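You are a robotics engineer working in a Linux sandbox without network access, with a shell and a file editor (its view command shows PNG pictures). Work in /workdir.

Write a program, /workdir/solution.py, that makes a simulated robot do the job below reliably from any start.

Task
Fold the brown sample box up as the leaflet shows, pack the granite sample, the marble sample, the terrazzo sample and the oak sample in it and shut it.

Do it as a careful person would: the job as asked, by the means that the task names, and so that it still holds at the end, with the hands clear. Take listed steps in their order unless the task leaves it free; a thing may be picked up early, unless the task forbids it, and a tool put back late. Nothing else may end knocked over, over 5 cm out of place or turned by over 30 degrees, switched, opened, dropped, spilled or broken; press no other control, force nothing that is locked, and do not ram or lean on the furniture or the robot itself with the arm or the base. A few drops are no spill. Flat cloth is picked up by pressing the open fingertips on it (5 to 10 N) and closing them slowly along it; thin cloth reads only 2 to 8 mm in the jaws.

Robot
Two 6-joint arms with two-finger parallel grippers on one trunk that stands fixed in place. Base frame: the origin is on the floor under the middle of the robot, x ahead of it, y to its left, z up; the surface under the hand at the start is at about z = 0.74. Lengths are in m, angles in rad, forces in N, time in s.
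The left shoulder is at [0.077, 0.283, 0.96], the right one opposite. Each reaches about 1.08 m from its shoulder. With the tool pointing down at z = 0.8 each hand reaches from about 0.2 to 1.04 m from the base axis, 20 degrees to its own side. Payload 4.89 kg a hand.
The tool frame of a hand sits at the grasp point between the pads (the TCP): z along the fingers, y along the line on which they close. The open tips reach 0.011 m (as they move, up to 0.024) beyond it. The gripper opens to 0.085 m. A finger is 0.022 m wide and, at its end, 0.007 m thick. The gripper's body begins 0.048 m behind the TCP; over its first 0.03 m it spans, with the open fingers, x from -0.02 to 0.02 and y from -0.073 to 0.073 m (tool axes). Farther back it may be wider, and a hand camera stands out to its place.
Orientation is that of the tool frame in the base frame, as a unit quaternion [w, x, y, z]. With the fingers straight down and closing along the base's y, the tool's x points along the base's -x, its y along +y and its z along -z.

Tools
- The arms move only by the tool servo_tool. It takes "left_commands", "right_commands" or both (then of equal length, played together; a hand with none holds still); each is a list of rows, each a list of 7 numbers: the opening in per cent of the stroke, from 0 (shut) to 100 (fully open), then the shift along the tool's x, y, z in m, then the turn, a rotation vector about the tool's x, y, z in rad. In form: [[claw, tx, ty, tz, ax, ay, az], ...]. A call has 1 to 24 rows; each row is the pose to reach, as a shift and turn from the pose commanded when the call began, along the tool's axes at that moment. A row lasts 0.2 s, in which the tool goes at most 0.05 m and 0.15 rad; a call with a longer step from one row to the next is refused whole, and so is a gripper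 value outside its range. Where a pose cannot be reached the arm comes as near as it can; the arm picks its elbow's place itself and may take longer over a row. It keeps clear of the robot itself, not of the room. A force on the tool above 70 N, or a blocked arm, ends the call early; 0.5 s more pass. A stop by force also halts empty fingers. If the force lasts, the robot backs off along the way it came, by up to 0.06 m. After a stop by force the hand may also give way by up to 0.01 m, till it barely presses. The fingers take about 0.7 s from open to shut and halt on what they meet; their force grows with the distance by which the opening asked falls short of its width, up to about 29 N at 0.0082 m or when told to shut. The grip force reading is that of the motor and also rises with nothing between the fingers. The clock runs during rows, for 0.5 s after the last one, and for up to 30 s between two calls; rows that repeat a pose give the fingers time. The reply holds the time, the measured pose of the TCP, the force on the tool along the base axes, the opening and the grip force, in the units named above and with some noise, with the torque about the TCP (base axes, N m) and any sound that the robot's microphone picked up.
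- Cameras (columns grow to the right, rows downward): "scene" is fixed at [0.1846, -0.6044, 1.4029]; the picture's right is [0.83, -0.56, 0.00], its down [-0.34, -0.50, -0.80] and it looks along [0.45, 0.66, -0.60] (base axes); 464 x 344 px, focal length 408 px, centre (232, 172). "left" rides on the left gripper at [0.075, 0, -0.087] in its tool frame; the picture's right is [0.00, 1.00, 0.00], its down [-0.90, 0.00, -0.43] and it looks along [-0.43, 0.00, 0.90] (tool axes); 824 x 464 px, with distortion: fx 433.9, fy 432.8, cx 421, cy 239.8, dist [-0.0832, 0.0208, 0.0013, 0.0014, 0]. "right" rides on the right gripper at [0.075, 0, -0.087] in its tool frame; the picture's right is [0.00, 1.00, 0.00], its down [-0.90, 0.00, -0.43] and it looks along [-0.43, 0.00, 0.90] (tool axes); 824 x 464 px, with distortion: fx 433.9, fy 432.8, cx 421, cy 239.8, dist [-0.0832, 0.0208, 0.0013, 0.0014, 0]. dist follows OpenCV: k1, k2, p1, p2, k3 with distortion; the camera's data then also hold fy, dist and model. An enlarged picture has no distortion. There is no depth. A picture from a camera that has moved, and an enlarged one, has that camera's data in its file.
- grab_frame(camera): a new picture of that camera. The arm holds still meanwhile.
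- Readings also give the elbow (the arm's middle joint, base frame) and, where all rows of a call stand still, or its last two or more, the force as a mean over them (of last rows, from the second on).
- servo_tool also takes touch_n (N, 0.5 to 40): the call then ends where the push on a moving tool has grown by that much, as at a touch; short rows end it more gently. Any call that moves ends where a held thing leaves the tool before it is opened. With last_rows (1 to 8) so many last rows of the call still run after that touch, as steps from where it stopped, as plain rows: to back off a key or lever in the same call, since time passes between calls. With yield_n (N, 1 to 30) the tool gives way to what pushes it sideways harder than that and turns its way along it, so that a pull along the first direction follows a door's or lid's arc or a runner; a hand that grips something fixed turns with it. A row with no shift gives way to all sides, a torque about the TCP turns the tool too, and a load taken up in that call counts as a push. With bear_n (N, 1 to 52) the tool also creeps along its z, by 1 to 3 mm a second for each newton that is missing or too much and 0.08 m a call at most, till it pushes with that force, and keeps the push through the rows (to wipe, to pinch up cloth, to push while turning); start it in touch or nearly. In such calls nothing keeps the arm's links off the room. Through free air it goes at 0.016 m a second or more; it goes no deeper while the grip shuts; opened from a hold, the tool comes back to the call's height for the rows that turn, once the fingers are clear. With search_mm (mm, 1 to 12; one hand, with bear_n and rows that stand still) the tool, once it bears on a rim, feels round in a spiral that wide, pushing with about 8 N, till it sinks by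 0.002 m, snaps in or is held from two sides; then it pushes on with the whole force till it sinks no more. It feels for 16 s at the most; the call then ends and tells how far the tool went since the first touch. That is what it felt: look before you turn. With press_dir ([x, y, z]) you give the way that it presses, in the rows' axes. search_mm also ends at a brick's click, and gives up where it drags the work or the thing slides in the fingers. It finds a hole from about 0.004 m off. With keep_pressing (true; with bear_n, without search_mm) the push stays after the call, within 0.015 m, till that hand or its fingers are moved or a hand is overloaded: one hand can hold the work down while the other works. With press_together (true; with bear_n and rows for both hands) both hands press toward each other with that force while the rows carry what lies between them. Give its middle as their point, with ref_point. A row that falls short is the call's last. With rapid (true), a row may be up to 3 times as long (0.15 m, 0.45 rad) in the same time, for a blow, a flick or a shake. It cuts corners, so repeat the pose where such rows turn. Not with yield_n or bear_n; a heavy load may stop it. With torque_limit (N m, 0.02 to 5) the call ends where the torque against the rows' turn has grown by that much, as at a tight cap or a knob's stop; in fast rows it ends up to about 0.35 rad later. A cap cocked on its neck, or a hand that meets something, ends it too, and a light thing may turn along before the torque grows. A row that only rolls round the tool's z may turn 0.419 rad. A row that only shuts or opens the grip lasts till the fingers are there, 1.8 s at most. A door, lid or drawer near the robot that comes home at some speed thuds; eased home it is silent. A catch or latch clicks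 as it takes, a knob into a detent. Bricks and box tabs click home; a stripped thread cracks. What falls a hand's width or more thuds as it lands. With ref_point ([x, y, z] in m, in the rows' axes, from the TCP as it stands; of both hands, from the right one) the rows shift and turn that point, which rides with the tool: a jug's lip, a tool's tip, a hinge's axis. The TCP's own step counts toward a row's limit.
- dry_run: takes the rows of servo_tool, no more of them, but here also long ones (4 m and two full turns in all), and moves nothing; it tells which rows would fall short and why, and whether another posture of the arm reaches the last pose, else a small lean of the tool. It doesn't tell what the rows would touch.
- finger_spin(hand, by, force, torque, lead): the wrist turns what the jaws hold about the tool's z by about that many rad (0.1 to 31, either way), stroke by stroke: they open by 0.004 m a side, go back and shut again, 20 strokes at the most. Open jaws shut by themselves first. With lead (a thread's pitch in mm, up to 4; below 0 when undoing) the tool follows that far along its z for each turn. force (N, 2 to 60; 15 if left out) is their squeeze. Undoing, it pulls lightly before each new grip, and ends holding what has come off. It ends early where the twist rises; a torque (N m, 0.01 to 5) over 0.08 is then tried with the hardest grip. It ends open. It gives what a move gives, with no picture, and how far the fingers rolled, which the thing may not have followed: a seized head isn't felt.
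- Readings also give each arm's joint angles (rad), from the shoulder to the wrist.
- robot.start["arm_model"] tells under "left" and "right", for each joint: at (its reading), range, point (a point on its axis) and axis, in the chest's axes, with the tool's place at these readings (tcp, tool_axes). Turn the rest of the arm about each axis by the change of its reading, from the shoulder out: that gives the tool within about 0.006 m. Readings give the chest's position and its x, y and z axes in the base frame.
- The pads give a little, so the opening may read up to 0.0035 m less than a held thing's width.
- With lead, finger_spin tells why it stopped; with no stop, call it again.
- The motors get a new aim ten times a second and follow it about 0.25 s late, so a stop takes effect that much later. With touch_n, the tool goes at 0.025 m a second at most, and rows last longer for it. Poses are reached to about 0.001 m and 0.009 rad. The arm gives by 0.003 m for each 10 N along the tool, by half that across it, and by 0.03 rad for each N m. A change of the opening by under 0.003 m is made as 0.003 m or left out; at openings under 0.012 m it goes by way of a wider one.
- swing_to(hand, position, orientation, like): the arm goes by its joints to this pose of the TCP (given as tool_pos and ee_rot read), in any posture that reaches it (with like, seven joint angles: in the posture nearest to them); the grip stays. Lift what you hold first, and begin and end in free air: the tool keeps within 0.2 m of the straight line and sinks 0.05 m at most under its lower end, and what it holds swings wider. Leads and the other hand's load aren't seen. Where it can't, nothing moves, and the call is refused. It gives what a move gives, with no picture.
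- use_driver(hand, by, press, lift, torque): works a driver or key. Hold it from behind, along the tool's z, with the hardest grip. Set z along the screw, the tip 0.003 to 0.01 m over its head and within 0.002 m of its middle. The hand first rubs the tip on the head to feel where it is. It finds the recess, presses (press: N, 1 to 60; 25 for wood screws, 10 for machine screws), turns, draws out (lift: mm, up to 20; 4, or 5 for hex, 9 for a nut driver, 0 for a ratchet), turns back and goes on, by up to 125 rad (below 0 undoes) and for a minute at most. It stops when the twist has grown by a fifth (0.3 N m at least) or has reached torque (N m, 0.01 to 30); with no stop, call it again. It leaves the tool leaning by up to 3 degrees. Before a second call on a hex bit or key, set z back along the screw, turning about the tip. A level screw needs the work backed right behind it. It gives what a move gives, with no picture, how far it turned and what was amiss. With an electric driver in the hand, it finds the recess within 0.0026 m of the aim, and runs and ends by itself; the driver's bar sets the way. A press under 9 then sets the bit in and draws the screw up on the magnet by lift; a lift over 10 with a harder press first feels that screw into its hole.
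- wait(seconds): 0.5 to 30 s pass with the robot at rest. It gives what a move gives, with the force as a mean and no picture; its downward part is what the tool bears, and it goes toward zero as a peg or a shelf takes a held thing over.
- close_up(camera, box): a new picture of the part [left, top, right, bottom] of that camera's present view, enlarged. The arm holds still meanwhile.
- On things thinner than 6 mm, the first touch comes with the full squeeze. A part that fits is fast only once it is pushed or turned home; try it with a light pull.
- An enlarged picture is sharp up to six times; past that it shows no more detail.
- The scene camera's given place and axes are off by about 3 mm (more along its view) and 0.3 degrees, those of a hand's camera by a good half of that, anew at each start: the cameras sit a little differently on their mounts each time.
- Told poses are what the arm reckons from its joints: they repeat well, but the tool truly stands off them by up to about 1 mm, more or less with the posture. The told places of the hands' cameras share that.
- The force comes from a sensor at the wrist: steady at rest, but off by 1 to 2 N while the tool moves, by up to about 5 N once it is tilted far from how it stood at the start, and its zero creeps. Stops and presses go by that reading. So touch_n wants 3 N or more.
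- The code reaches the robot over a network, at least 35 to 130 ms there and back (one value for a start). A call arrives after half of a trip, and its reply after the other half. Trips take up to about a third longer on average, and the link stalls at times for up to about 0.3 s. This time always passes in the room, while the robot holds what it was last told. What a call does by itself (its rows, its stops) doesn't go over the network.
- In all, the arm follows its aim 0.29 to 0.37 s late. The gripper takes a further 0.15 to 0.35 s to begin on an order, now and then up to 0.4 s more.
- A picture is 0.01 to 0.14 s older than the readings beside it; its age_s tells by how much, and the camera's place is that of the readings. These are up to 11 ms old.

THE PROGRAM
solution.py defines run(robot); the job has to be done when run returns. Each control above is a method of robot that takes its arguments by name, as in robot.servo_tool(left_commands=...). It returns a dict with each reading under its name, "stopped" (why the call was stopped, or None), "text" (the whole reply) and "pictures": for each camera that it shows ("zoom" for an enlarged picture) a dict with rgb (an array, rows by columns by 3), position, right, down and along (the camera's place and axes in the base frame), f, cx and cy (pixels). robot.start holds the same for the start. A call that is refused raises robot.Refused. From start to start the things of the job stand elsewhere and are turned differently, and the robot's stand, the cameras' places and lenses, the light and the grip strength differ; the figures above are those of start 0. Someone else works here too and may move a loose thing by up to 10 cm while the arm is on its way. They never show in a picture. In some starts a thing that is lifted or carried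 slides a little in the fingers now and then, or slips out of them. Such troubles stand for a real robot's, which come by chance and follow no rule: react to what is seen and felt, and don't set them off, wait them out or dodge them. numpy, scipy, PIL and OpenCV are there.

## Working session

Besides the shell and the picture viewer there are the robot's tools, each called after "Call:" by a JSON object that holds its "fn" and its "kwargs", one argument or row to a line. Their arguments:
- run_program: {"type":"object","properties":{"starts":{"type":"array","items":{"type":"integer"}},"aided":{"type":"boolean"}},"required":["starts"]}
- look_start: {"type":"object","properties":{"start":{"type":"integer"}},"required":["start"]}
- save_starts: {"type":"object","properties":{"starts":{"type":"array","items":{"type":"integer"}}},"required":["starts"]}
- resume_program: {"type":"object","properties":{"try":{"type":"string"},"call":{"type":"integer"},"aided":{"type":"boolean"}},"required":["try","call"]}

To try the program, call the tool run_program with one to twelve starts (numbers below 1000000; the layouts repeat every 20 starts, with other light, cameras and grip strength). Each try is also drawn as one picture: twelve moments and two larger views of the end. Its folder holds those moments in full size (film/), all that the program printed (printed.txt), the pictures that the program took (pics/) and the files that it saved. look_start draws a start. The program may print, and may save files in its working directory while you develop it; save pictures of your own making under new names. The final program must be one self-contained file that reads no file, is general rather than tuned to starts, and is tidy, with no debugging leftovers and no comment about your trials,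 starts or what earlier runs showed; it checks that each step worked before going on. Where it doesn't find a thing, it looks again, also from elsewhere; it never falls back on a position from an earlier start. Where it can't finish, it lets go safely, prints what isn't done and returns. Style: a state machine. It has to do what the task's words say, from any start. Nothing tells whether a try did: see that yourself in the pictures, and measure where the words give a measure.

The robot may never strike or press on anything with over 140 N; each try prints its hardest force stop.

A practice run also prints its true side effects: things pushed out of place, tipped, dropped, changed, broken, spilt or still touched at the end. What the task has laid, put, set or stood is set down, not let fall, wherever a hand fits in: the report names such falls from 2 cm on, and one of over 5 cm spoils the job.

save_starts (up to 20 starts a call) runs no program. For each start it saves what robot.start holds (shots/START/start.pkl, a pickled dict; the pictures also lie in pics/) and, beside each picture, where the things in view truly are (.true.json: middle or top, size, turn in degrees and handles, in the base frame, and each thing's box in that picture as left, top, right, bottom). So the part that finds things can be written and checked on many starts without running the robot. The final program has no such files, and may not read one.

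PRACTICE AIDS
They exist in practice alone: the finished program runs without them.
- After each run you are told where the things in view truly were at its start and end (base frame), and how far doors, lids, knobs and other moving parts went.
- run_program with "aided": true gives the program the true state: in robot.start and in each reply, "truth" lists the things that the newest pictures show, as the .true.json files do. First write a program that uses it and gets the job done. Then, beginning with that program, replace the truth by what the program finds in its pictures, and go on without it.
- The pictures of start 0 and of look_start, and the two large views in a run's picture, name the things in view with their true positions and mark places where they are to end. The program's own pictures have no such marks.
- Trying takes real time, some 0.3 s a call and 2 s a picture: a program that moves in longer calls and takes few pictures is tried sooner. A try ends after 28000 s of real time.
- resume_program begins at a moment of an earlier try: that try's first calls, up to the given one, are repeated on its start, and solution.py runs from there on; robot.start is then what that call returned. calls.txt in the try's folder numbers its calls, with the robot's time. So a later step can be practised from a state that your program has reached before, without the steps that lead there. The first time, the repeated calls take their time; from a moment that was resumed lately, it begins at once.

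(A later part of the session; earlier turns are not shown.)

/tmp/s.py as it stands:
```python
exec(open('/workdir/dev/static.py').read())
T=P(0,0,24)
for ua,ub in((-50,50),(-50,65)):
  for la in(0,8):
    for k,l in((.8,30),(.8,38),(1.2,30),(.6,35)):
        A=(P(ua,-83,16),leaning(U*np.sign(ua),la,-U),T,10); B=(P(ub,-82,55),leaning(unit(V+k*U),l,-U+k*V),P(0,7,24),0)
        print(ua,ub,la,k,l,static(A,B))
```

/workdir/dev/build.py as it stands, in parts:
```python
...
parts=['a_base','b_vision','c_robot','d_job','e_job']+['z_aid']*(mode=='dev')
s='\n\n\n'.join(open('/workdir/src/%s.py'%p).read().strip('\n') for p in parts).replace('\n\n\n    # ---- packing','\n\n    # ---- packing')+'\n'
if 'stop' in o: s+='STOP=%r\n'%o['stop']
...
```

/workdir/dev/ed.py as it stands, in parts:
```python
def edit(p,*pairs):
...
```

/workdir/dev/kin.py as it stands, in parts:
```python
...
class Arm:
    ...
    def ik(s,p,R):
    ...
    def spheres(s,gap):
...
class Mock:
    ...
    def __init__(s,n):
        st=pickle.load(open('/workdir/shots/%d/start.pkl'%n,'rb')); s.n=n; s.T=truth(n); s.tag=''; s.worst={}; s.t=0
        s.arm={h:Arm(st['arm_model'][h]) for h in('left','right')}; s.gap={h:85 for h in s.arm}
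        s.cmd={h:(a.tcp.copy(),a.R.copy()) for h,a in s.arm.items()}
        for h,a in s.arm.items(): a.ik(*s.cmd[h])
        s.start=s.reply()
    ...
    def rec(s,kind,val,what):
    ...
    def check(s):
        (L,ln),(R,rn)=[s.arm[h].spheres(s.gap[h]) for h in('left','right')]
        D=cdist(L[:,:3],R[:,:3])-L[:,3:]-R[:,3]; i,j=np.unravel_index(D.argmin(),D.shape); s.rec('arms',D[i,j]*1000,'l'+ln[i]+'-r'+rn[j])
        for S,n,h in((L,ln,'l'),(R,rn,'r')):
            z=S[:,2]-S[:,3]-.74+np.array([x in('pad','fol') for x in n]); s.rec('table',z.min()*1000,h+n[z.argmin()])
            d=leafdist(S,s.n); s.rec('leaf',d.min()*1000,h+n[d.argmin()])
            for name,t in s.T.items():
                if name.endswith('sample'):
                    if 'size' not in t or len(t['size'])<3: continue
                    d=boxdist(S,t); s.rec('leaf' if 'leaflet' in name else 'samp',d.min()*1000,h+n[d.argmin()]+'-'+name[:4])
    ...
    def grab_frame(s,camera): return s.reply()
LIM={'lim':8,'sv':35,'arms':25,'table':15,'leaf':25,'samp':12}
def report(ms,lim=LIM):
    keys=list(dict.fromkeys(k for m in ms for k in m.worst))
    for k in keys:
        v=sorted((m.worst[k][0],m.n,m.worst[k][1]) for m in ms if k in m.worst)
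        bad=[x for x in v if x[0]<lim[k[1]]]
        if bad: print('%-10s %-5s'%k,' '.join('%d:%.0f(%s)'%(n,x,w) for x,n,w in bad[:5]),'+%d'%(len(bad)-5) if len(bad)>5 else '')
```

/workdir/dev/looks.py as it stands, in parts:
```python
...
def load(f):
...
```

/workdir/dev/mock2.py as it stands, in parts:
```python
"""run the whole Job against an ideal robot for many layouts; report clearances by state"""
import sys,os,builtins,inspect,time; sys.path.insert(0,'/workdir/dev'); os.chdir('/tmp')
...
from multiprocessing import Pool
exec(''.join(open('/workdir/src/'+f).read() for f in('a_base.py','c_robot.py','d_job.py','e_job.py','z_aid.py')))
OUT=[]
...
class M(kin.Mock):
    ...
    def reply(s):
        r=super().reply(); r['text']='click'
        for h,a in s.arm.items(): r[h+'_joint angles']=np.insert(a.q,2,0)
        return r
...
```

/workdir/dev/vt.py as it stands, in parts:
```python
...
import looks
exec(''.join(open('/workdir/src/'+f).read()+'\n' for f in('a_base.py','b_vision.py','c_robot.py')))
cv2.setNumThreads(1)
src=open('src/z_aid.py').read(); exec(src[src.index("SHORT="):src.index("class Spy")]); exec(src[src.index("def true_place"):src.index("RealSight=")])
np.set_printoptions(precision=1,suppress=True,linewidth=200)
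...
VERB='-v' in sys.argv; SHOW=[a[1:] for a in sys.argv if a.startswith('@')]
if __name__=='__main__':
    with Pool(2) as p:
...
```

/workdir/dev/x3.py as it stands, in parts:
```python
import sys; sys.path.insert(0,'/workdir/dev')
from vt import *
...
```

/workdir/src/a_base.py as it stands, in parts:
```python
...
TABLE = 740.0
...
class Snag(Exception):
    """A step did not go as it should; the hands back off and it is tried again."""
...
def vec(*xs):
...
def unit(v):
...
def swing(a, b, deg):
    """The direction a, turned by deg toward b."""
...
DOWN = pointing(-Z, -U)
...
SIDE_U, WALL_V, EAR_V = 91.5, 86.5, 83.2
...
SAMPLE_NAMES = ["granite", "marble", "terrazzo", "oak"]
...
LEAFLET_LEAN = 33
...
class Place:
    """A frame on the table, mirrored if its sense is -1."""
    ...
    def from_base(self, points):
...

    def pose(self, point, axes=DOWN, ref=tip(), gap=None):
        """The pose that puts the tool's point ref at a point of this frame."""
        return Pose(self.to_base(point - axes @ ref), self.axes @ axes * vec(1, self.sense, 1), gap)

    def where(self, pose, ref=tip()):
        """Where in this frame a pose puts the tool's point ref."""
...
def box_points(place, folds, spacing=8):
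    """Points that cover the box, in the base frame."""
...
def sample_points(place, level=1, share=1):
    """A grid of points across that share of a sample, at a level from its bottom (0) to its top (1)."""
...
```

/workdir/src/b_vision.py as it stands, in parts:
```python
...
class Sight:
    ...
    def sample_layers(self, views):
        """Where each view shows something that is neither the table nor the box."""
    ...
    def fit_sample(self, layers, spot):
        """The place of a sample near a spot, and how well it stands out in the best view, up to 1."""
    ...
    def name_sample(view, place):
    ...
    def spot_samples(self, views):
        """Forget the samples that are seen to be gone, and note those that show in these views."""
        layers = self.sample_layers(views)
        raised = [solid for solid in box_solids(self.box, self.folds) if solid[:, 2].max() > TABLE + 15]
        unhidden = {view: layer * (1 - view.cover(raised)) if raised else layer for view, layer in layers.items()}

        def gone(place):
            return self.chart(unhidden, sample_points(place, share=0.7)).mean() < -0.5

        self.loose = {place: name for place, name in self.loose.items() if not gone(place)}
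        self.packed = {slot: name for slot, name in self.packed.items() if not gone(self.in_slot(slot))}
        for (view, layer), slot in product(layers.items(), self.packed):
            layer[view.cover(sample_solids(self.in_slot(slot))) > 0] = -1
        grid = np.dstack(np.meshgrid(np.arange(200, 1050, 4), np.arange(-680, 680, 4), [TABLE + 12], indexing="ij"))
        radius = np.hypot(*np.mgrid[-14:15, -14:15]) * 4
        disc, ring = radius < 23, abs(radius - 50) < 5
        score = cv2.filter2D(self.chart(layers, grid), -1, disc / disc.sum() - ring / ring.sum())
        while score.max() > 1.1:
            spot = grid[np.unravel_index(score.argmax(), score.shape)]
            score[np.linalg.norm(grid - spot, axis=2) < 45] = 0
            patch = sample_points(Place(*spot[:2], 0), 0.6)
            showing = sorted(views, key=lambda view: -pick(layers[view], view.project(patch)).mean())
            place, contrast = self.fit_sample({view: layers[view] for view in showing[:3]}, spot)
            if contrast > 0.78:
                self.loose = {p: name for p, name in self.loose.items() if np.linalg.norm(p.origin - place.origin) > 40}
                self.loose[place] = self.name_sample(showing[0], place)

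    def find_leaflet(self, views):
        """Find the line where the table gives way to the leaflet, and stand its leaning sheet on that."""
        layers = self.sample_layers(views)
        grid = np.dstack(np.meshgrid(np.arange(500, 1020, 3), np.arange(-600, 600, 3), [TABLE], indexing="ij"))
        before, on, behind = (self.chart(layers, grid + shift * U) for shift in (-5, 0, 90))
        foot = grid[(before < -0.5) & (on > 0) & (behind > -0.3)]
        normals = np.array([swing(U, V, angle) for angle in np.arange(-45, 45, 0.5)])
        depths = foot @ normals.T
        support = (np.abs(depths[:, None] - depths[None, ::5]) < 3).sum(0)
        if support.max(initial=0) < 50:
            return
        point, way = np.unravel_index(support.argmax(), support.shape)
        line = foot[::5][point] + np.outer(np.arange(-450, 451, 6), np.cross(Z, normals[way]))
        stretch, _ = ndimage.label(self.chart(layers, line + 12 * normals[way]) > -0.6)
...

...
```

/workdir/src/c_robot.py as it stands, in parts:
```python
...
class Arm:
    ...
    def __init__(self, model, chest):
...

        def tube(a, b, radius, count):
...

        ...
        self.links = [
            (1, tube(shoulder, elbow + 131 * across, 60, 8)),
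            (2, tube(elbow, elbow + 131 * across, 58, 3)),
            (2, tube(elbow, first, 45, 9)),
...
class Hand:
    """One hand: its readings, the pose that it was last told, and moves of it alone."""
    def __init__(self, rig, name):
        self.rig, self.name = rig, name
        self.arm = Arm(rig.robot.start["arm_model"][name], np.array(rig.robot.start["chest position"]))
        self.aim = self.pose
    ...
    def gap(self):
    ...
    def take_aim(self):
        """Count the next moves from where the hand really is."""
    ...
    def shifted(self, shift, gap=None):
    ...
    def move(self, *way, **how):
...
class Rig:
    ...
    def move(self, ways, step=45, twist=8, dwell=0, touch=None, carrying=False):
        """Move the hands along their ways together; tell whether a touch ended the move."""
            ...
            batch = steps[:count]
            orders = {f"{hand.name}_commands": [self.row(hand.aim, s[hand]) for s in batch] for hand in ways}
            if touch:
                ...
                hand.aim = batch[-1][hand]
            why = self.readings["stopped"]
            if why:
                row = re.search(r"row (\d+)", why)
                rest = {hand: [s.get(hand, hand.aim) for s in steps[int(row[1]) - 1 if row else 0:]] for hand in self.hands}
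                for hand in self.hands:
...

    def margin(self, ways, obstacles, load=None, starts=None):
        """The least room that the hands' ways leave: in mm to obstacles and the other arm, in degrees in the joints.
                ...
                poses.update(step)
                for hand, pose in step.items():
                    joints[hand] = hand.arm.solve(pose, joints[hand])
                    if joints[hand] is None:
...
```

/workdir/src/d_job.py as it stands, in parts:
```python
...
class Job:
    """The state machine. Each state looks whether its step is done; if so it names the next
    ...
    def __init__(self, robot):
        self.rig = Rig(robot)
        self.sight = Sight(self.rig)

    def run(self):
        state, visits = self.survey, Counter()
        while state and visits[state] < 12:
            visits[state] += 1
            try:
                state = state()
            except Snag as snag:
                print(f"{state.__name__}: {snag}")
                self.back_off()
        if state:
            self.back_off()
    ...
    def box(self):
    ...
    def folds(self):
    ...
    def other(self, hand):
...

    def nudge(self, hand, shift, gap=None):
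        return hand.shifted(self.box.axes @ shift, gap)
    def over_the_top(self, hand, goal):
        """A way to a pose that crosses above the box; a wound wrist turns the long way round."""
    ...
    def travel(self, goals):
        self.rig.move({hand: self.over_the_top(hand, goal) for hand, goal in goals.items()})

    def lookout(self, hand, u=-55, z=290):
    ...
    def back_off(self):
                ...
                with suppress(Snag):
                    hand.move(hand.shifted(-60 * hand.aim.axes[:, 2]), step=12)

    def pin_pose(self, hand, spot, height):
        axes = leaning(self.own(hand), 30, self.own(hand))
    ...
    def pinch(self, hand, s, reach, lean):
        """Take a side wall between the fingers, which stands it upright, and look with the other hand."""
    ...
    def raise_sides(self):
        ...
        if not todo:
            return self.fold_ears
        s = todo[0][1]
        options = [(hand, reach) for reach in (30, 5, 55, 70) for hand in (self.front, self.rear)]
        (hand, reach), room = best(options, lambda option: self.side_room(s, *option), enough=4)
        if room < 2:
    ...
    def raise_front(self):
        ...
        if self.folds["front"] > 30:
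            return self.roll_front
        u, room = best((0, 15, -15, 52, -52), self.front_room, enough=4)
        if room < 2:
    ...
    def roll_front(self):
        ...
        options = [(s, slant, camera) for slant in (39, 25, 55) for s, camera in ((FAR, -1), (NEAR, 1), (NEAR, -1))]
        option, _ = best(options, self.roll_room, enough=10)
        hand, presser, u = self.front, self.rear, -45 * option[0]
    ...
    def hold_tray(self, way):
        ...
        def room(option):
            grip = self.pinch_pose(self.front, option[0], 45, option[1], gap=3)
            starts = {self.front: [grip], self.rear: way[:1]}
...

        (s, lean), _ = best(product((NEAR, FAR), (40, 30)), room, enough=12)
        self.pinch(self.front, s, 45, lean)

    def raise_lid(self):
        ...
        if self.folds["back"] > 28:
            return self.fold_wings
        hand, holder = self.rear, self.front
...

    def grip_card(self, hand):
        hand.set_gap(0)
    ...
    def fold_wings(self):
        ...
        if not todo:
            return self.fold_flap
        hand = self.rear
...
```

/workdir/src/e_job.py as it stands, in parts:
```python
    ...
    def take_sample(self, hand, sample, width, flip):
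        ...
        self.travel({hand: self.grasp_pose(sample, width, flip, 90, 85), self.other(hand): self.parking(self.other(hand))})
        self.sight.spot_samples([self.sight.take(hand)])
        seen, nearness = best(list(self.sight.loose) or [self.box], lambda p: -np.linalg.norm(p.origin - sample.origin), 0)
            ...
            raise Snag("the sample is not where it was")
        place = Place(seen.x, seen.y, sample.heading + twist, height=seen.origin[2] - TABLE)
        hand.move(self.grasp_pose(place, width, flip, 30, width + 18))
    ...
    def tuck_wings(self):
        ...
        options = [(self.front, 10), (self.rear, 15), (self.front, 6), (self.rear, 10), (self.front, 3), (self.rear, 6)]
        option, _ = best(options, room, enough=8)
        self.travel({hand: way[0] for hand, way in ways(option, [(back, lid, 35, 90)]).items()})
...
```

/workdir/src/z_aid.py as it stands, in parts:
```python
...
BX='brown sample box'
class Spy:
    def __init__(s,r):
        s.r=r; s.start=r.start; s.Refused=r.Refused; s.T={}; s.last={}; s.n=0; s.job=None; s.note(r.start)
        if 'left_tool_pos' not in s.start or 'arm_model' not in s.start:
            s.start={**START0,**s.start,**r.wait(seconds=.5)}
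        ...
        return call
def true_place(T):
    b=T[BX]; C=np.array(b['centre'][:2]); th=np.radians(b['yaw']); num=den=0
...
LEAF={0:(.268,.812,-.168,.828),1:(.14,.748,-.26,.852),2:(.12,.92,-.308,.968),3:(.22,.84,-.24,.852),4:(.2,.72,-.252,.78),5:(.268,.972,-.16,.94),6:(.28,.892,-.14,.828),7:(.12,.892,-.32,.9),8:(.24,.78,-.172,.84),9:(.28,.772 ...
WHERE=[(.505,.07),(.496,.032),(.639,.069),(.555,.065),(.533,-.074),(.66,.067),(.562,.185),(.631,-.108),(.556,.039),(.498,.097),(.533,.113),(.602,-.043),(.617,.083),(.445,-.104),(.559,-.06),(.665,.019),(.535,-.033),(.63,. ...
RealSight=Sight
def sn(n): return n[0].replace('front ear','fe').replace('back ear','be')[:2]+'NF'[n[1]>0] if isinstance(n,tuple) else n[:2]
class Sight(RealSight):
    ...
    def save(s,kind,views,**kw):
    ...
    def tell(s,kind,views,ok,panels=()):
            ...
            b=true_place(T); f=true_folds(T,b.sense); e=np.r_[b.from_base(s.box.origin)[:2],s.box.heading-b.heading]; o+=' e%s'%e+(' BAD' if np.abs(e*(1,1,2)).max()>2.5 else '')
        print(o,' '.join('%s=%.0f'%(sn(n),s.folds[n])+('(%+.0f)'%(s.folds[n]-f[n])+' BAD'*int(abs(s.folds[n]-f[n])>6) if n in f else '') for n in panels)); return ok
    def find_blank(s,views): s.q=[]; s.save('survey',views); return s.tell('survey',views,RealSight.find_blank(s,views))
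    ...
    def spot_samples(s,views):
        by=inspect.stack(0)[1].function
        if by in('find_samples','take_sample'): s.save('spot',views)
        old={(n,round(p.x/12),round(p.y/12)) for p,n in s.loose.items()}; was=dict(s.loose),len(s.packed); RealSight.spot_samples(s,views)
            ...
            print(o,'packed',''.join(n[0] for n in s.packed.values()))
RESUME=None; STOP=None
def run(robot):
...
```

```bash
cd /workdir && cat > /tmp/e.py <<'EOF'
import sys; sys.path.insert(0,'dev'); from ed import edit
edit('b_vision.py',
(("            if contrast > 0.78:","    def find_leaflet"),'''            name = self.name_sample(showing[0], place)
            if contrast > 0.78 and self.is_news(place, name):
                self.loose = {p: n for p, n in self.loose.items() if p.distance(place) > 40} | {place: name}

    def is_news(self, place, name):
        """Whether a sample's place differs from the known ones, and is not just a shaded corner of the box."""
        if place.origin[2] > TABLE:
            reach = np.abs(self.box.from_base(sample_points(place))[:, :2]).max()
            if reach > SIDE_U + 2 or name in self.loose.values():
                return False
        return all(place.distance(known) > 15 for known in self.loose)

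    def inspect(self, view, sample):
        """Measure a sample from close by. Gives its place, or None if it is not there."""
        name = self.loose.pop(sample)
        place, contrast = self.fit_sample(self.sample_layers([view]), sample.origin)
        if contrast < 0.6:
            return None
        self.loose[place] = name
        return place

'''))
edit('a_base.py',
('''    def pose(self, point, axes=DOWN''','''    def distance(self, other):
        return np.linalg.norm(self.origin - other.origin)

    def pose(self, point, axes=DOWN'''))
edit('e_job.py',
(("        self.sight.spot_samples([self.sight.take(hand)])","        place = Place(seen.x"),'''        seen = self.sight.inspect(self.sight.take(hand), sample)
        twist = (seen.heading - sample.heading + 90) % 180 - 90 if seen else 90
        if abs(twist) > 15 or seen.distance(sample) > 12:
            raise Snag("the sample is not where it was")
'''))
edit('c_robot.py',
('''            why = self.readings["stopped"]
            if why:''','''            why = self.readings["stopped"]
            if "out of reach" in self.readings["text"]:
                why = "a limit of the arm's reach was met"
            if why:'''))
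edit('d_job.py',
('''        self.rig.move({hand: self.over_the_top(hand, goal) for hand, goal in goals.items()})
''','''        """Take free hands to these poses; one waits for the other if they would come too close."""
        ways = {hand: self.over_the_top(hand, goal) for hand, goal in goals.items()}
        if len(ways) > 1:
            orders = [ways] + [{**ways, hand: [hand.aim] * len(way) + way} for hand, way in ways.items()]
            ways, _ = best(orders, lambda order: self.rig.margin(order), enough=8)
        self.rig.move(ways)
'''),
('''                    hand.move(hand.shifted(-60 * hand.aim.axes[:, 2]), step=12)
''','''                    hand.move(hand.shifted(-60 * hand.aim.axes[:, 2]), step=12)
            hand.take_aim()
'''),
("option[0], 45, option[1], gap=3)","option[0], 41, option[1], gap=3)"),("self.pinch(self.front, s, 45, lean)","self.pinch(self.front, s, 41, lean)"))
edit('c_robot.py',
("def margin(self, ways, obstacles, load=None, starts=None):","def margin(self, ways, obstacles=None, load=None, starts=None):"),
('''                for hand, pose in step.items():
                    own =''','''                for hand, pose in step.items() if obstacles else ():
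                    own ='''))
edit('z_aid.py',
('''RESUME=None; STOP=None''','''    def inspect(s,view,sample):
        s.save('inspect',[view],sample=(sample.x,sample.y,sample.heading)); n=s.loose[sample]; p=RealSight.inspect(s,view,sample); t=s.rig.robot.last.get(n+' sample')
        print('  inspect',n,'was (%.0f %.0f %.0f)'%(sample.x,sample.y,sample.heading),'LOST' if p is None else '(%.0f %.0f %.0f)'%(p.x,p.y,p.heading)+(' e(%.0f %.0f %.0f)'%(p.x-t['centre'][0]*1000,p.y-t['centre'][1]*1000,(p.heading-t['yaw']+90)%180-90) if t else ''))
        return p
RESUME=None; STOP=None'''),
("+' BAD'*int(abs(s.folds[n]-f[n])>6)","+' BAD'*int(abs(s.folds[n]-f[n])>6 and n not in('top','inner'))"))
EOF
python3 /tmp/e.py
cat > dev/mock3.py <<'EOF'
"""run the whole Job against an ideal robot for many layouts; report clearances by state"""
import sys,os,builtins,inspect,time; sys.path.insert(0,'/workdir/dev'); os.chdir('/tmp')
import kin,pickle
from multiprocessing import Pool
exec(''.join(open('/workdir/src/'+f).read()+'\n' for f in('a_base.py','b_vision.py','c_robot.py','d_job.py','e_job.py')))
src=open('/workdir/src/z_aid.py').read(); exec(src[src.index("SHORT="):src.index("class Spy")]); exec(src[src.index("def true_place"):src.index("RealSight=")])
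OUT=[]
def print(*a): OUT.append(' '.join(map(str,a)))
STATES=[n for n in dir(Job) if n.startswith(('survey','raise_','make_','fold_ears','fold_wings','fold_flap','roll_front','pack','tuck_','press_','reopen'))]
class M(kin.Mock):
    def __init__(s,n):
        s.job=None; super().__init__(n); st=pickle.load(open('/workdir/shots/%d/start.pkl'%n,'rb')); s.start.update({k:st[k] for k in('arm_model','chest position')})
    def reply(s):
        r=super().reply(); r['text']='click'
        for h,a in s.arm.items(): r[h+'_joint angles']=np.insert(a.q,2,0)
        return r
    def servo_tool(s,**kw):
        fs=[x.function for x in inspect.stack(0)]; s.tag=([f for f in fs if f in STATES]+['back_off'])[0]; s.free='travel' in fs
        for h in s.arm:
            r=np.array(kw.get(h+'_commands',[[0]*7]))
            assert len(r)<=24
            q=Rotation.from_rotvec(np.vstack([[0,0,0],r[:,4:]])); assert (q[:-1].inv()*q[1:]).magnitude().max()<=.15 and np.linalg.norm(np.diff(np.vstack([[0,0,0],r[:,1:4]]),axis=0),axis=1).max()<=.05
        if s.free: s.tree=cKDTree(box_points(s.job.box,s.job.folds)/1000); s.moving=[h for h in s.arm if h+'_commands' in kw]
        return super().servo_tool(**kw)
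    def check(s):
        super().check()
        if s.free:
            for h in s.moving:
                S,n=s.arm[h].spheres(s.gap[h]); d=s.tree.query(S[:,:3])[0]-S[:,3]
                if s.arm[h].last[0][2]>.74+.12: s.rec('box',d.min()*1000,h[0]+n[d.argmin()])
kin.LIM.update(box=8,samp=3,leaf=5,arms=17,lim=4,sv=25,table=10)
Hand.bear=lambda s,*a,**k: True
Hand.force=property(lambda s: (s.rig.job.box.axes@vec(20*np.sign(s.rig.job.box.where(s.aim)[0]),-20,20)))
def _gap(s):
    f=sys._getframe(1); n=f.f_code.co_name
    return s.rig.robot.gap[s.name] or (3 if n in('pinch','grip_card') else 9 if n=='roll_front' else f.f_locals['width'] if n=='take_sample' else f.f_locals['slot'].width if n=='carry' else 0)
Hand.gap=property(lambda s: (lambda f: s.rig.robot.gap[s.name] if s.rig.robot.gap[s.name]>7.5 else (3 if f.f_code.co_name in('pinch','grip_card') else 9 if f.f_code.co_name=='roll_front' else f.f_locals['width'] if f.f_code.co_name=='take_sample' else f.f_locals['slot'].width if f.f_code.co_name=='carry' else s.rig.robot.gap[s.name]))(sys._getframe(1)))
RS=Sight
class Sight(RS):
    def take(s,hand): return None
    def find_blank(s,v):
        b=true_place(s.rig.robot.T); s.box=b; return True
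    def calibrate(s,v): return True
    def follow(s,v,p):
        if s.folds['front']>30 and not hasattr(s,'crept'): s.crept=1; s.box=Place(s.box.x+CREPT,s.box.y,s.box.heading,s.box.sense)
        return True
    def find_leaflet(s,v):
        y0,x0,y1,x1=np.array(LEAF[s.rig.robot.n])*1000; line=np.linspace((x0,y0,TABLE),(x1,y1,TABLE),75); f=unit(np.cross(Z,line[-1]-line[0])); f*=np.sign(f[0])
        s.leaflet=np.vstack([line+r*swing(Z,f,LEAFLET_LEAN) for r in range(0,320,8)])
    def spot_samples(s,v):
        if not s.loose and not s.packed:
            for n in SAMPLE_NAMES:
                t=s.rig.robot.T[n+' sample']; s.loose[Place(t['centre'][0]*1000,t['centre'][1]*1000,t['yaw'])]=n
    def inspect(s,v,p): del s.rig.robot.T[s.loose[p]+' sample']; return p
CREPT=10
_best=best
def best(options,f,enough=6):
    options=list(options); o=_best(options,f,enough); fn=inspect.stack(0)[1].function
    sh=lambda x: [sh(y) for y in x] if isinstance(x,tuple) else getattr(x,'name',x)
    if fn=='travel':
        if o[0] is not options[0] or o[1]<enough: print('travel<'+[x.function for x in inspect.stack(0) if x.function in STATES][0],[x is o[0] for x in options].index(True),'%.0f'%o[1],'(%.0f)'%f(options[0]))
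    elif VERB or o[1]<enough: print(fn,sh(o[0]),'%.0f'%o[1])
    return o
_pc=Job.plan_carry
def pc(s,sample,slot):
    t=time.time(); o=_pc(s,sample,slot)
    if VERB or o is None: print('carry',s.sight.loose[sample],slot[:2],o and (o.hand.name,o.take,o.put,o.height,[d[0] for d in o.detour[:1]]),'%.1fs'%(time.time()-t))
    return o
Job.plan_carry=pc
VERB='-v' in sys.argv
def one(n):
    OUT.clear(); m=M(n); job=Job(m); m.job=job; job.rig.job=job
    try: job.run()
    except Exception as e:
        import traceback; print(traceback.format_exc()[-400:])
    m.arm=m.job=m.tree=m.start=None; m.out=list(OUT); return m
if __name__=='__main__':
    ns=[int(a) for a in sys.argv[1:] if a.isdigit()] or range(20)
    with Pool(2) as p: ms=p.map(one,ns,1)
    kin.report(ms); builtins.print('t',ms[0].t)
    for m in ms:
        if m.out: builtins.print(m.n,'; '.join(dict.fromkeys(m.out))[:1500])
EOF
export OMP_NUM_THREADS=1 OPENBLAS_NUM_THREADS=1; time python3 dev/mock3.py 4 8
```

```text
t 630.0000000000093
4 travel<raise_sides 1 52 (1); hold_tray [-1, 40] 12
8 travel<raise_sides 1 9 (1); hold_tray [-1, 40] 6; fold_wings 1 6; hold_tray [-1, 40] 9
real	0m12.125s
user	0m22.691s
sys	0m0.221s
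```

```bash
cd /workdir && export OMP_NUM_THREADS=1 OPENBLAS_NUM_THREADS=1 && cat > dev/x4.py <<'EOF'
import sys; sys.path.insert(0,'/workdir/dev')
import kin,pickle,numpy as np
from scipy.spatial.distance import cdist
d=pickle.load(open('runs/035_start4/look041.pkl','rb')); st=pickle.load(open('shots/4/start.pkl','rb'))
S={}
for dz in (0,-.03,.01):
  for v in d['views']:
    a=kin.Arm(st['arm_model'][v['hand']]); p,R,g=v['pose']; 
    for k in range(4): e=a.ik(p/1000+[0,0,dz],R)
    S[v['hand']]=a.spheres(g); print(v['hand'],p.round(),a.q.round(2),e)
  (L,ln),(Rr,rn)=S['left'],S['right']; D=cdist(L[:,:3],Rr[:,:3])-L[:,3:]-Rr[:,3]
  for k in np.argsort(D,None)[:4]:
    i,j=np.unravel_index(k,D.shape); print(ln[i],rn[j],(D[i,j]*1000).round(),(L[i]*1000).round(),(Rr[j]*1000).round())
EOF
python3 dev/x4.py; python3 dev/looks.py runs/035_start4/look041.pkl; ls runs/035_start4/film
```

```text
left [ 439. -150.  936.] [0.9  0.51 1.55 2.18 1.9  1.16] 0.0018957064630842346
right [684. -91. 940.] [ 0.11  0.65  1.27  1.59  1.02 -0.33] 0.20507782786760576
w3 upper 35.0 [ 352. -177. 1187.   42.] [ 263. -260. 1251.   60.]
w3 upper 45.0 [ 352. -177. 1187.   42.] [ 300. -256. 1299.   60.]
w3 fore 47.0 [ 352. -177. 1187.   42.] [ 300. -256. 1299.   58.]
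w3 upper 51.0 [ 352. -177. 1187.   42.] [ 227. -263. 1202.   60.]
left [ 439. -150.  936.] [0.9  0.54 1.58 2.25 1.9  1.16] 0.0021312421127350767
right [684. -91. 940.] [ 0.11  0.67  1.3   1.66  1.02 -0.33] 0.00011341211547666319
w3 upper 43.0 [ 352. -177. 1157.   42.] [ 271. -259. 1245.   60.]
w3 upper 50.0 [ 352. -177. 1157.   42.] [ 234. -263. 1197.   60.]
w3 upper 60.0 [ 352. -177. 1157.   42.] [ 309. -255. 1292.   60.]
w3 fore 62.0 [ 352. -177. 1157.   42.] [ 309. -255. 1292.   58.]
left [ 439. -150.  936.] [0.9  0.49 1.53 2.16 1.9  1.16] 0.0017711793128816211
right [684. -91. 940.] [ 0.11  0.64  1.25  1.57  1.02 -0.33] 0.18338699442821405
w3 upper 33.0 [ 352. -177. 1197.   42.] [ 261. -260. 1253.   60.]
w3 upper 40.0 [ 352. -177. 1197.   42.] [ 297. -256. 1302.   60.]
w3 fore 42.0 [ 352. -177. 1197.   42.] [ 297. -256. 1302.   58.]
w3 upper 49.0 [ 360. -175. 1176.   42.] [ 261. -260. 1253.   60.]
00_0s.png
01_41s.png
02_66s.png
03_108s.png
04_158s.png
05_201s.png
06_288s.png
07_365s.png
08_507s.png
09_699s.png
10_776s.png
11_867s.png
```

```bash
cd /workdir && grep -l dry_run runs/*/calls.txt | head; grep -h "would meet" runs/*/log.txt runs/*/printed.txt 2>/dev/null | cut -c1-300 | head; export OMP_NUM_THREADS=1 OPENBLAS_NUM_THREADS=1; python3 - <<'EOF'
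import re
s=open('/workdir/dev/kin.py').read()
s=s.replace("s.rec('arms',D[i,j]*1000,'l'+ln[i]+'-r'+rn[j])","""s.rec('arms',D[i,j]*1000,'l'+ln[i]+'-r'+rn[j])
        big=lambda n: np.array([x in('upper','fore','w2','w3') for x in n])
        E=D+~(big(ln)[:,None]|big(rn)); i,j=np.unravel_index(E.argmin(),E.shape); s.rec('big',E[i,j]*1000,'l'+ln[i]+'-r'+rn[j])""")
s=s.replace("LIM={'lim':8,","LIM={'big':60,'lim':8,").replace("bad[:5]),'+%d'%(len(bad)-5) if len(bad)>5","bad[:9]),'+%d'%(len(bad)-9) if len(bad)>9")
open('/workdir/dev/kin.py','w').write(s)
EOF
time python3 dev/mock3.py
```

```text
342 t777 travel<look A(120 -36 181)F(-0 -0 -1) B(-119 -38 174)F(0 -1 -0) Rs=90 Ls=90 Rfe=90 Lfe=90 T=93 Lid=54 Fl=62 Rw=87 Lw=88 |-1 -1 !['left hand out of reach, approached as far as the arm can: row 1 (row 1: the arm would meet the other arm; short by 0.004 m and 0.0 rad)']
raise_sides big   6:28(lw3-rknu) 14:28(lw3-rknu) 17:28(lw3-rknu) 8:28(lw3-rknu) 19:55(lw3-rknu) 2:55(lw3-rknu) 0:55(lw3-rknu) 13:55(lw3-rknu) 3:55(lw3-rknu) +11
raise_sides leaf  10:5(lpad) 
roll_front big   6:31(lw3-rknu) 15:31(lknu-rw3) 12:31(lknu-rw3) 16:31(lknu-rw3) 7:31(lknu-rw3) 14:31(lw3-rknu) 5:31(lknu-rw3) 9:31(lknu-rw3) 10:31(lknu-rw3) +11
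fold_flap  big   19:58(lw3-rw3) 
tuck_wings sv    7:21(l) 
tuck_wings big   4:31(lw3-rupper) 
t 636.0000000000106
0 travel<raise_sides 1 52 (1); fold_wings 1 3
1 travel<raise_sides 1 52 (1)
2 travel<raise_sides 1 52 (1)
3 travel<raise_sides 1 52 (1)
4 travel<raise_sides 1 52 (1); hold_tray [-1, 40] 12
5 travel<raise_sides 1 52 (1)
6 travel<raise_sides 1 9 (1); hold_tray [-1, 40] 11
7 travel<raise_sides 1 52 (1)
8 travel<raise_sides 1 9 (1); hold_tray [-1, 40] 6; fold_wings 1 6; hold_tray [-1, 40] 9
9 travel<raise_sides 1 52 (1); hold_tray [-1, 40] 9; fold_wings 1 -2
10 travel<raise_sides 1 52 (1)
11 travel<raise_sides 1 52 (1)
12 travel<raise_sides 1 52 (1); hold_tray [-1, 40] 10
13 travel<raise_sides 1 52 (1)
14 travel<raise_sides 1 9 (1)
15 travel<raise_sides 1 52 (1)
16 travel<raise_sides 1 52 (1)
17 travel<raise_sides 1 9 (1); hold_tray [-1, 40] 12
18 travel<raise_sides 1 52 (1)
19 travel<raise_sides 1 52 (1); hold_tray [-1, 30] 12
real	2m24.367s
user	4m38.235s
sys	0m0.766s
```

```bash
cd /workdir && cat > /tmp/e.py <<'EOF'
import sys; sys.path.insert(0,'dev'); from ed import edit
edit('c_robot.py',("(1, tube(shoulder, elbow + 131 * across, 60, 8))","(1, tube(shoulder, elbow + 131 * across, 88, 8))"),
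("(2, tube(elbow, elbow + 131 * across, 58, 3))","(2, tube(elbow, elbow + 131 * across, 70, 3))"))
edit('d_job.py',
('''        self.sight = Sight(self.rig)

''','''        self.sight = Sight(self.rig)
        self.chosen, self.snagged = [], Counter()

'''),
('''            visits[state] += 1
''','''            visits[state] += 1
            self.chosen.clear()
'''),
('''                print(f"{state.__name__}: {snag}")
''','''                print(f"{state.__name__}: {snag}")
                self.snagged.update(self.chosen)
'''),
('''    def nudge(self, hand, shift''','''    def choose(self, options, room_of, enough):
        """The first option that leaves enough room, and that room; options that led to a snag come last."""
        option, room = best(sorted(options, key=self.snagged.__getitem__), room_of, enough)
        self.chosen.append(option)
        return option, room

    def nudge(self, hand, shift'''),
("room = best(options, lambda option: self.side_room","room = self.choose(options, lambda option: self.side_room"),
("u, room = best((0, 15","u, room = self.choose((0, 15"),
("option, _ = best(options, self.roll_room","option, _ = self.choose(options, self.roll_room"),
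("(s, lean), _ = best(product","(s, lean), _ = self.choose(product"))
edit('e_job.py',("option, _ = best(options, room, enough=8)","option, _ = self.choose(options, room, enough=8)"))
EOF
python3 /tmp/e.py; export OMP_NUM_THREADS=1 OPENBLAS_NUM_THREADS=1; sed -i "s/fn=inspect.stack(0)\[1\].function$/fn=inspect.stack(0)[1].function; fn=inspect.stack(0)[2].function if fn=='choose' else fn/" dev/mock3.py; python3 dev/mock3.py 4 19 13 7 -v
```

```text
raise_sides big   19:55(lw3-rknu) 13:55(lw3-rknu) 7:55(lw3-rknu) 4:56(lw3-rknu) 
roll_front big   7:31(lknu-rw3) 4:31(lknu-rw3) 19:31(lknu-rw3) 13:31(lknu-rw3) 
fold_flap  big   19:58(lw3-rw3) 
tuck_wings sv    7:21(l) 
t 630.4000000000094
4 raise_sides ['right', 30] 12; travel<raise_sides 1 52 (1); raise_front 0 34; roll_front [1, 39, -1] 25; hold_tray [-1, 40] 12; hold_tray [-1, 40] 28; fold_wings -1 46; fold_wings 1 16; carry granite (0, 36) ('left', 1, 1, 80, [np.float64(205.0)]) 0.7s; carry marble (0, -33) ('left', 1, 1, 80, [np.float64(205.0)]) 0.4s; carry terrazzo (53.5, 1.5) ('right', 1, -1, 80, []) 0.2s; carry oak (-53.5, 1.5) ('right', 1, -1, 80, []) 0.2s; tuck_wings ['left', 15] 19
19 raise_sides ['right', 30] 12; travel<raise_sides 1 52 (1); raise_front 0 18; roll_front [1, 39, -1] 22; hold_tray [-1, 30] 12; fold_wings -1 12; fold_wings 1 40; carry granite (0, 36) ('left', 1, 1, 80, [np.float64(-190.0)]) 1.2s; carry marble (0, -33) ('left', 1, 1, 80, [np.float64(-190.0)]) 0.9s; carry terrazzo (53.5, 1.5) ('right', 1, -1, 80, []) 0.1s; carry oak (-53.5, 1.5) ('right', 1, -1, 80, []) 0.2s; tuck_wings ['right', 10] 36
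13 raise_sides ['right', 30] 12; travel<raise_sides 1 52 (1); raise_front 0 9; roll_front [1, 39, -1] 18; hold_tray [1, 40] 21; fold_wings -1 54; fold_wings 1 17; carry granite (0, 36) ('left', -1, 1, 80, [np.float64(175.0)]) 1.0s; carry marble (0, -33) ('left', 1, -1, 80, [np.float64(205.0)]) 0.8s; carry terrazzo (53.5, 1.5) ('right', 1, -1, 80, []) 0.2s; carry oak (-53.5, 1.5) ('right', 1, -1, 80, []) 0.2s; tuck_wings ['right', 10] 21
7 raise_sides ['left', 30] 12; raise_sides ['right', 30] 12; travel<raise_sides 1 52 (1); raise_front 0 47; roll_front [1, 39, -1] 25; hold_tray [-1, 40] 19; hold_tray [-1, 40] 45; fold_wings -1 52; fold_wings 1 12; hold_tray [-1, 40] 28; carry granite (0, 36) ('left', 1, 1, 80, [np.float64(205.0)]) 0.5s; carry marble (0, -33) ('right', 1, 1, 80, []) 0.1s; carry terrazzo (53.5, 1.5) ('right', 1, -1, 80, []) 0.1s; carry oak (-53.5, 1.5) ('right', 1, 1, 80, []) 0.2s; tuck_wings ['left', 10] 9
```

```bash
cd /workdir && python3 dev/build.py dev
```

```text
(no output)
```

Call:
{"fn": "run_program", "kwargs": {
  "starts": [101,103,105,107,109,111,113,114,116,117,118,119],
  "aided": true
}}

```text
start 101: the program ran to its end; ended at 904 s after 381 calls; force stops 0; side effects: none; picture: runs/036_start101/film.png
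truly, at the start (base frame, m): brown sample box middle [0.496, 0.032, 0.741], turned -19.0 degrees; granite sample middle [0.506, 0.425, 0.75], turned 98.0 degrees; brown sample box inside top [0.496, 0.034, 0.743], turned -19.0 degrees; marble sample middle [0.755, 0.33, 0.75], turned 178.0 degrees; terrazzo sample middle [0.578, -0.289, 0.75], turned -79.0 degrees; oak sample middle [0.593, -0.39, 0.75], turned -126.0 degrees; brown sample box lid flap middle [0.598, 0.334, 0.741], turned to 0.0 degrees (shut 90.0, open 0.0); brown sample box lid middle [0.565, 0.238, 0.741], turned to 0.0 degrees (shut 90.0, open 0.0); brown sample box right lid wing middle [0.667, 0.207, 0.741], turned to 0.0 degrees (shut 90.0, open 0.0); brown sample box right front ear middle [0.569, -0.112, 0.741], turned to -0.0 degrees (shut 90.0, open 0.0); brown sample box inner wall middle [0.442, -0.126, 0.741], turned to 0.0 degrees (shut 90.0, open 0.0); brown sample box wall top middle [0.451, -0.1, 0.741], turned to -0.0 degrees (shut 90.0, open 0.0); brown sample box left lid wing middle [0.466, 0.275, 0.741], turned to 0.0 degrees (shut 90.0, open 0.0); brown sample box front wall middle [0.46, -0.073, 0.741], turned to -0.0 degrees (shut 90.0, open 0.0); brown sample box back wall middle [0.531, 0.137, 0.741], turned to -0.0 degrees (shut 90.0, open 0.0); brown sample box right back ear middle [0.641, 0.1, 0.741], turned to 0.0 degrees (shut 90.0, open 0.0)
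truly, at the end (base frame, m): brown sample box middle [0.502, 0.027, 0.741], turned -19.0 degrees; brown sample box wall top middle [0.474, -0.052, 0.79], turned to 91.3 degrees (shut 90.0, open 0.0); brown sample box left back ear middle [0.468, 0.127, 0.766], turned to 89.4 degrees (shut 90.0, open 0.0); brown sample box left front ear middle [0.415, -0.032, 0.766], turned to 89.6 degrees (shut 90.0, open 0.0); brown sample box lid flap middle [0.477, -0.044, 0.77], turned to 86.9 degrees (shut 90.0, open 0.0); brown sample box lid middle [0.504, 0.034, 0.79], turned to 92.7 degrees (shut 90.0, open 0.0); brown sample box back wall middle [0.53, 0.11, 0.766], turned to 87.4 degrees (shut 90.0, open 0.0); brown sample box front wall middle [0.473, -0.055, 0.766], turned to 89.4 degrees (shut 90.0, open 0.0); brown sample box inner wall middle [0.475, -0.048, 0.766], turned to 87.9 degrees (shut 90.0, open 0.0); brown sample box left lid wing middle [0.42, 0.059, 0.771], turned to 87.8 degrees (shut 90.0, open 0.0); brown sample box left side middle [0.415, 0.057, 0.766], turned to 89.5 degrees (shut 90.0, open 0.0); brown sample box right lid wing middle [0.586, 0.002, 0.771], turned to 87.7 degrees (shut 90.0, open 0.0); brown sample box right side middle [0.588, -0.003, 0.766], turned to 89.3 degrees (shut 90.0, open 0.0)
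truly, parts that move: brown sample box lid flap turns from 90 (shut) to 0 (open) degrees: 0 at the start, 0 to 107.2 on the way, 86.9 at the end; brown sample box lid turns from 90 (shut) to 0 (open) degrees: 0 at the start, -0.9 to 92.7 on the way, 92.7 at the end; brown sample box right lid wing turns from 90 (shut) to 0 (open) degrees: 0 at the start, -0.1 to 107.6 on the way, 87.7 at the end; brown sample box right front ear turns from 90 (shut) to 0 (open) degrees: -0 at the start, -0 to 153.2 on the way, 89.6 at the end; brown sample box inner wall turns from 90 (shut) to 0 (open) degrees: 0 at the start, 0 to 121.7 on the way, 87.9 at the end; brown sample box wall top turns from 90 (shut) to 0 (open) degrees: -0 at the start, -0 to 93.2 on the way, 91.3 at the end; brown sample box left lid wing turns from 90 (shut) to 0 (open) degrees: 0 at the start, -0.8 to 107.3 on the way, 87.8 at the end; brown sample box front wall turns from 90 (shut) to 0 (open) degrees: -0 at the start, -0.3 to 90.7 on the way, 89.4 at the end
snags 0 end t 903.2 Ls=90 Lfe=90 Lbe=89 F=89 T=91 I=88 B=87 Lid=93 Fl=87 Rw=88 Lw=88

start 103: the program ran to its end; ended at 910 s after 394 calls; force stops 0; side effects: none; picture: runs/036_start103/film.png
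truly, at the start (base frame, m): brown sample box middle [0.555, 0.065, 0.741], turned -13.0 degrees; granite sample middle [0.776, 0.363, 0.75], turned -61.0 degrees; brown sample box inside top [0.556, 0.067, 0.743], turned -13.0 degrees; marble sample middle [0.596, 0.53, 0.75], turned -4.0 degrees; terrazzo sample middle [0.517, -0.255, 0.75], turned 79.0 degrees; oak sample middle [0.748, -0.045, 0.75], turned 151.0 degrees; brown sample box inner wall middle [0.519, -0.097, 0.741], turned to -0.0 degrees (shut 90.0, open 0.0); brown sample box left lid wing middle [0.5, 0.303, 0.741], turned to 0.0 degrees (shut 90.0, open 0.0); brown sample box wall top middle [0.525, -0.071, 0.741], turned to -0.0 degrees (shut 90.0, open 0.0); brown sample box left back ear middle [0.466, 0.199, 0.741], turned to 0.0 degrees (shut 90.0, open 0.0); brown sample box front wall middle [0.531, -0.043, 0.741], turned to -0.0 degrees (shut 90.0, open 0.0); brown sample box lid middle [0.603, 0.277, 0.741], turned to 0.0 degrees (shut 90.0, open 0.0); brown sample box right front ear middle [0.644, -0.07, 0.741], turned to -0.0 degrees (shut 90.0, open 0.0); brown sample box back wall middle [0.58, 0.174, 0.741], turned to -0.0 degrees (shut 90.0, open 0.0); brown sample box left front ear middle [0.417, -0.019, 0.741], turned to -0.0 degrees (shut 90.0, open 0.0); brown sample box lid flap middle [0.625, 0.376, 0.741], turned to 0.0 degrees (shut 90.0, open 0.0)
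truly, at the end (base frame, m): brown sample box middle [0.559, 0.061, 0.741], turned -14.0 degrees; brown sample box inside top [0.559, 0.062, 0.743], turned -14.0 degrees; brown sample box wall top middle [0.539, -0.02, 0.79], turned to 92.6 degrees (shut 90.0, open 0.0); brown sample box left back ear middle [0.516, 0.157, 0.766], turned to 89.4 degrees (shut 90.0, open 0.0); brown sample box left front ear middle [0.479, -0.006, 0.766], turned to 89.6 degrees (shut 90.0, open 0.0); brown sample box lid flap middle [0.541, -0.012, 0.771], turned to 87.3 degrees (shut 90.0, open 0.0); brown sample box lid middle [0.561, 0.068, 0.791], turned to 92.3 degrees (shut 90.0, open 0.0); brown sample box back wall middle [0.58, 0.146, 0.766], turned to 87.5 degrees (shut 90.0, open 0.0); brown sample box front wall middle [0.538, -0.024, 0.766], turned to 89.4 degrees (shut 90.0, open 0.0); brown sample box inner wall middle [0.54, -0.017, 0.766], turned to 86.6 degrees (shut 90.0, open 0.0); brown sample box left lid wing middle [0.475, 0.085, 0.772], turned to 87.8 degrees (shut 90.0, open 0.0); brown sample box left side middle [0.47, 0.082, 0.766], turned to 89.5 degrees (shut 90.0, open 0.0); brown sample box right lid wing middle [0.645, 0.044, 0.772], turned to 87.8 degrees (shut 90.0, open 0.0); brown sample box right side middle [0.648, 0.039, 0.766], turned to 89.5 degrees (shut 90.0, open 0.0)
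truly, parts that move: brown sample box inner wall turns from 90 (shut) to 0 (open) degrees: -0 at the start, -0 to 121.8 on the way, 86.6 at the end; brown sample box left lid wing turns from 90 (shut) to 0 (open) degrees: 0 at the start, -1.4 to 107.4 on the way, 87.8 at the end; brown sample box wall top turns from 90 (shut) to 0 (open) degrees: -0 at the start, -0 to 94.4 on the way, 92.6 at the end; brown sample box left back ear turns from 90 (shut) to 0 (open) degrees: 0 at the start, -0.2 to 152.6 on the way, 89.4 at the end; brown sample box front wall turns from 90 (shut) to 0 (open) degrees: -0 at the start, -0.2 to 90.8 on the way, 89.4 at the end; brown sample box lid turns from 90 (shut) to 0 (open) degrees: 0 at the start, -0.9 to 92.3 on the way, 92.3 at the end; brown sample box right front ear turns from 90 (shut) to 0 (open) degrees: -0 at the start, -0 to 153 on the way, 89.6 at the end; brown sample box back wall turns from 90 (shut) to 0 (open) degrees: -0 at the start, -1.2 to 90.5 on the way, 87.5 at the end
snags 0 end t 909.5 Rfe=90 Lfe=90 Rbe=89 Lbe=89 F=89 T=93 I=87 B=88 Lid=92 Fl=87 Lw=88

start 105: the program ran to its end; ended at 840 s after 359 calls; force stops 0; side effects: none; picture: runs/036_start105/film.png
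truly, at the start (base frame, m): brown sample box middle [0.66, 0.067, 0.741], turned 25.0 degrees; granite sample middle [0.728, 0.475, 0.75], turned 2.0 degrees; brown sample box inside top [0.659, 0.069, 0.743], turned 25.0 degrees; marble sample middle [0.858, 0.452, 0.75], turned 154.0 degrees; terrazzo sample middle [0.569, -0.228, 0.75], turned -168.0 degrees; oak sample middle [0.875, -0.26, 0.75], turned 139.0 degrees; brown sample box lid middle [0.569, 0.265, 0.741], turned to -0.0 degrees (shut 90.0, open 0.0); brown sample box lid flap middle [0.526, 0.357, 0.741], turned to 0.0 degrees (shut 90.0, open 0.0); brown sample box left front ear middle [0.601, -0.083, 0.741], turned to -0.0 degrees (shut 90.0, open 0.0); brown sample box left lid wing middle [0.471, 0.223, 0.741], turned to 0.0 degrees (shut 90.0, open 0.0); brown sample box right lid wing middle [0.664, 0.312, 0.741], turned to 0.0 degrees (shut 90.0, open 0.0); brown sample box inner wall middle [0.729, -0.084, 0.741], turned to -0.0 degrees (shut 90.0, open 0.0); brown sample box back wall middle [0.613, 0.168, 0.741], turned to -0.0 degrees (shut 90.0, open 0.0); brown sample box wall top middle [0.718, -0.059, 0.741], turned to -0.0 degrees (shut 90.0, open 0.0); brown sample box front wall middle [0.706, -0.034, 0.741], turned to -0.0 degrees (shut 90.0, open 0.0); brown sample box left back ear middle [0.508, 0.119, 0.741], turned to 0.0 degrees (shut 90.0, open 0.0)
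truly, at the end (base frame, m): brown sample box middle [0.666, 0.066, 0.741], turned 26.0 degrees; marble sample middle [0.679, 0.039, 0.753], turned -153.0 degrees; oak sample middle [0.617, 0.044, 0.753], turned -154.0 degrees; brown sample box lid flap middle [0.693, 0.012, 0.884], turned to 60.4 degrees (shut 90.0, open 0.0); brown sample box lid middle [0.656, 0.086, 0.841], turned to 51.3 degrees (shut 90.0, open 0.0); brown sample box left lid wing middle [0.584, 0.034, 0.828], turned to 87.2 degrees (shut 90.0, open 0.0); brown sample box wall top middle [0.703, -0.008, 0.79], turned to 92.7 degrees (shut 90.0, open 0.0); brown sample box left front ear middle [0.647, -0.036, 0.766], turned to 89.6 degrees (shut 90.0, open 0.0); brown sample box left back ear middle [0.572, 0.112, 0.766], turned to 90.0 degrees (shut 90.0, open 0.0); brown sample box right lid wing middle [0.741, 0.112, 0.828], turned to 87.2 degrees (shut 90.0, open 0.0); brown sample box front wall middle [0.705, -0.011, 0.766], turned to 89.4 degrees (shut 90.0, open 0.0); brown sample box inner wall middle [0.701, -0.005, 0.766], turned to 86.5 degrees (shut 90.0, open 0.0); brown sample box back wall middle [0.628, 0.144, 0.766], turned to 90.5 degrees (shut 90.0, open 0.0); brown sample box left side middle [0.584, 0.026, 0.766], turned to 89.5 degrees (shut 90.0, open 0.0); brown sample box right side middle [0.748, 0.107, 0.766], turned to 89.5 degrees (shut 90.0, open 0.0); leaflet middle [1.034, 0.045, 0.873], turned -94.0 degrees
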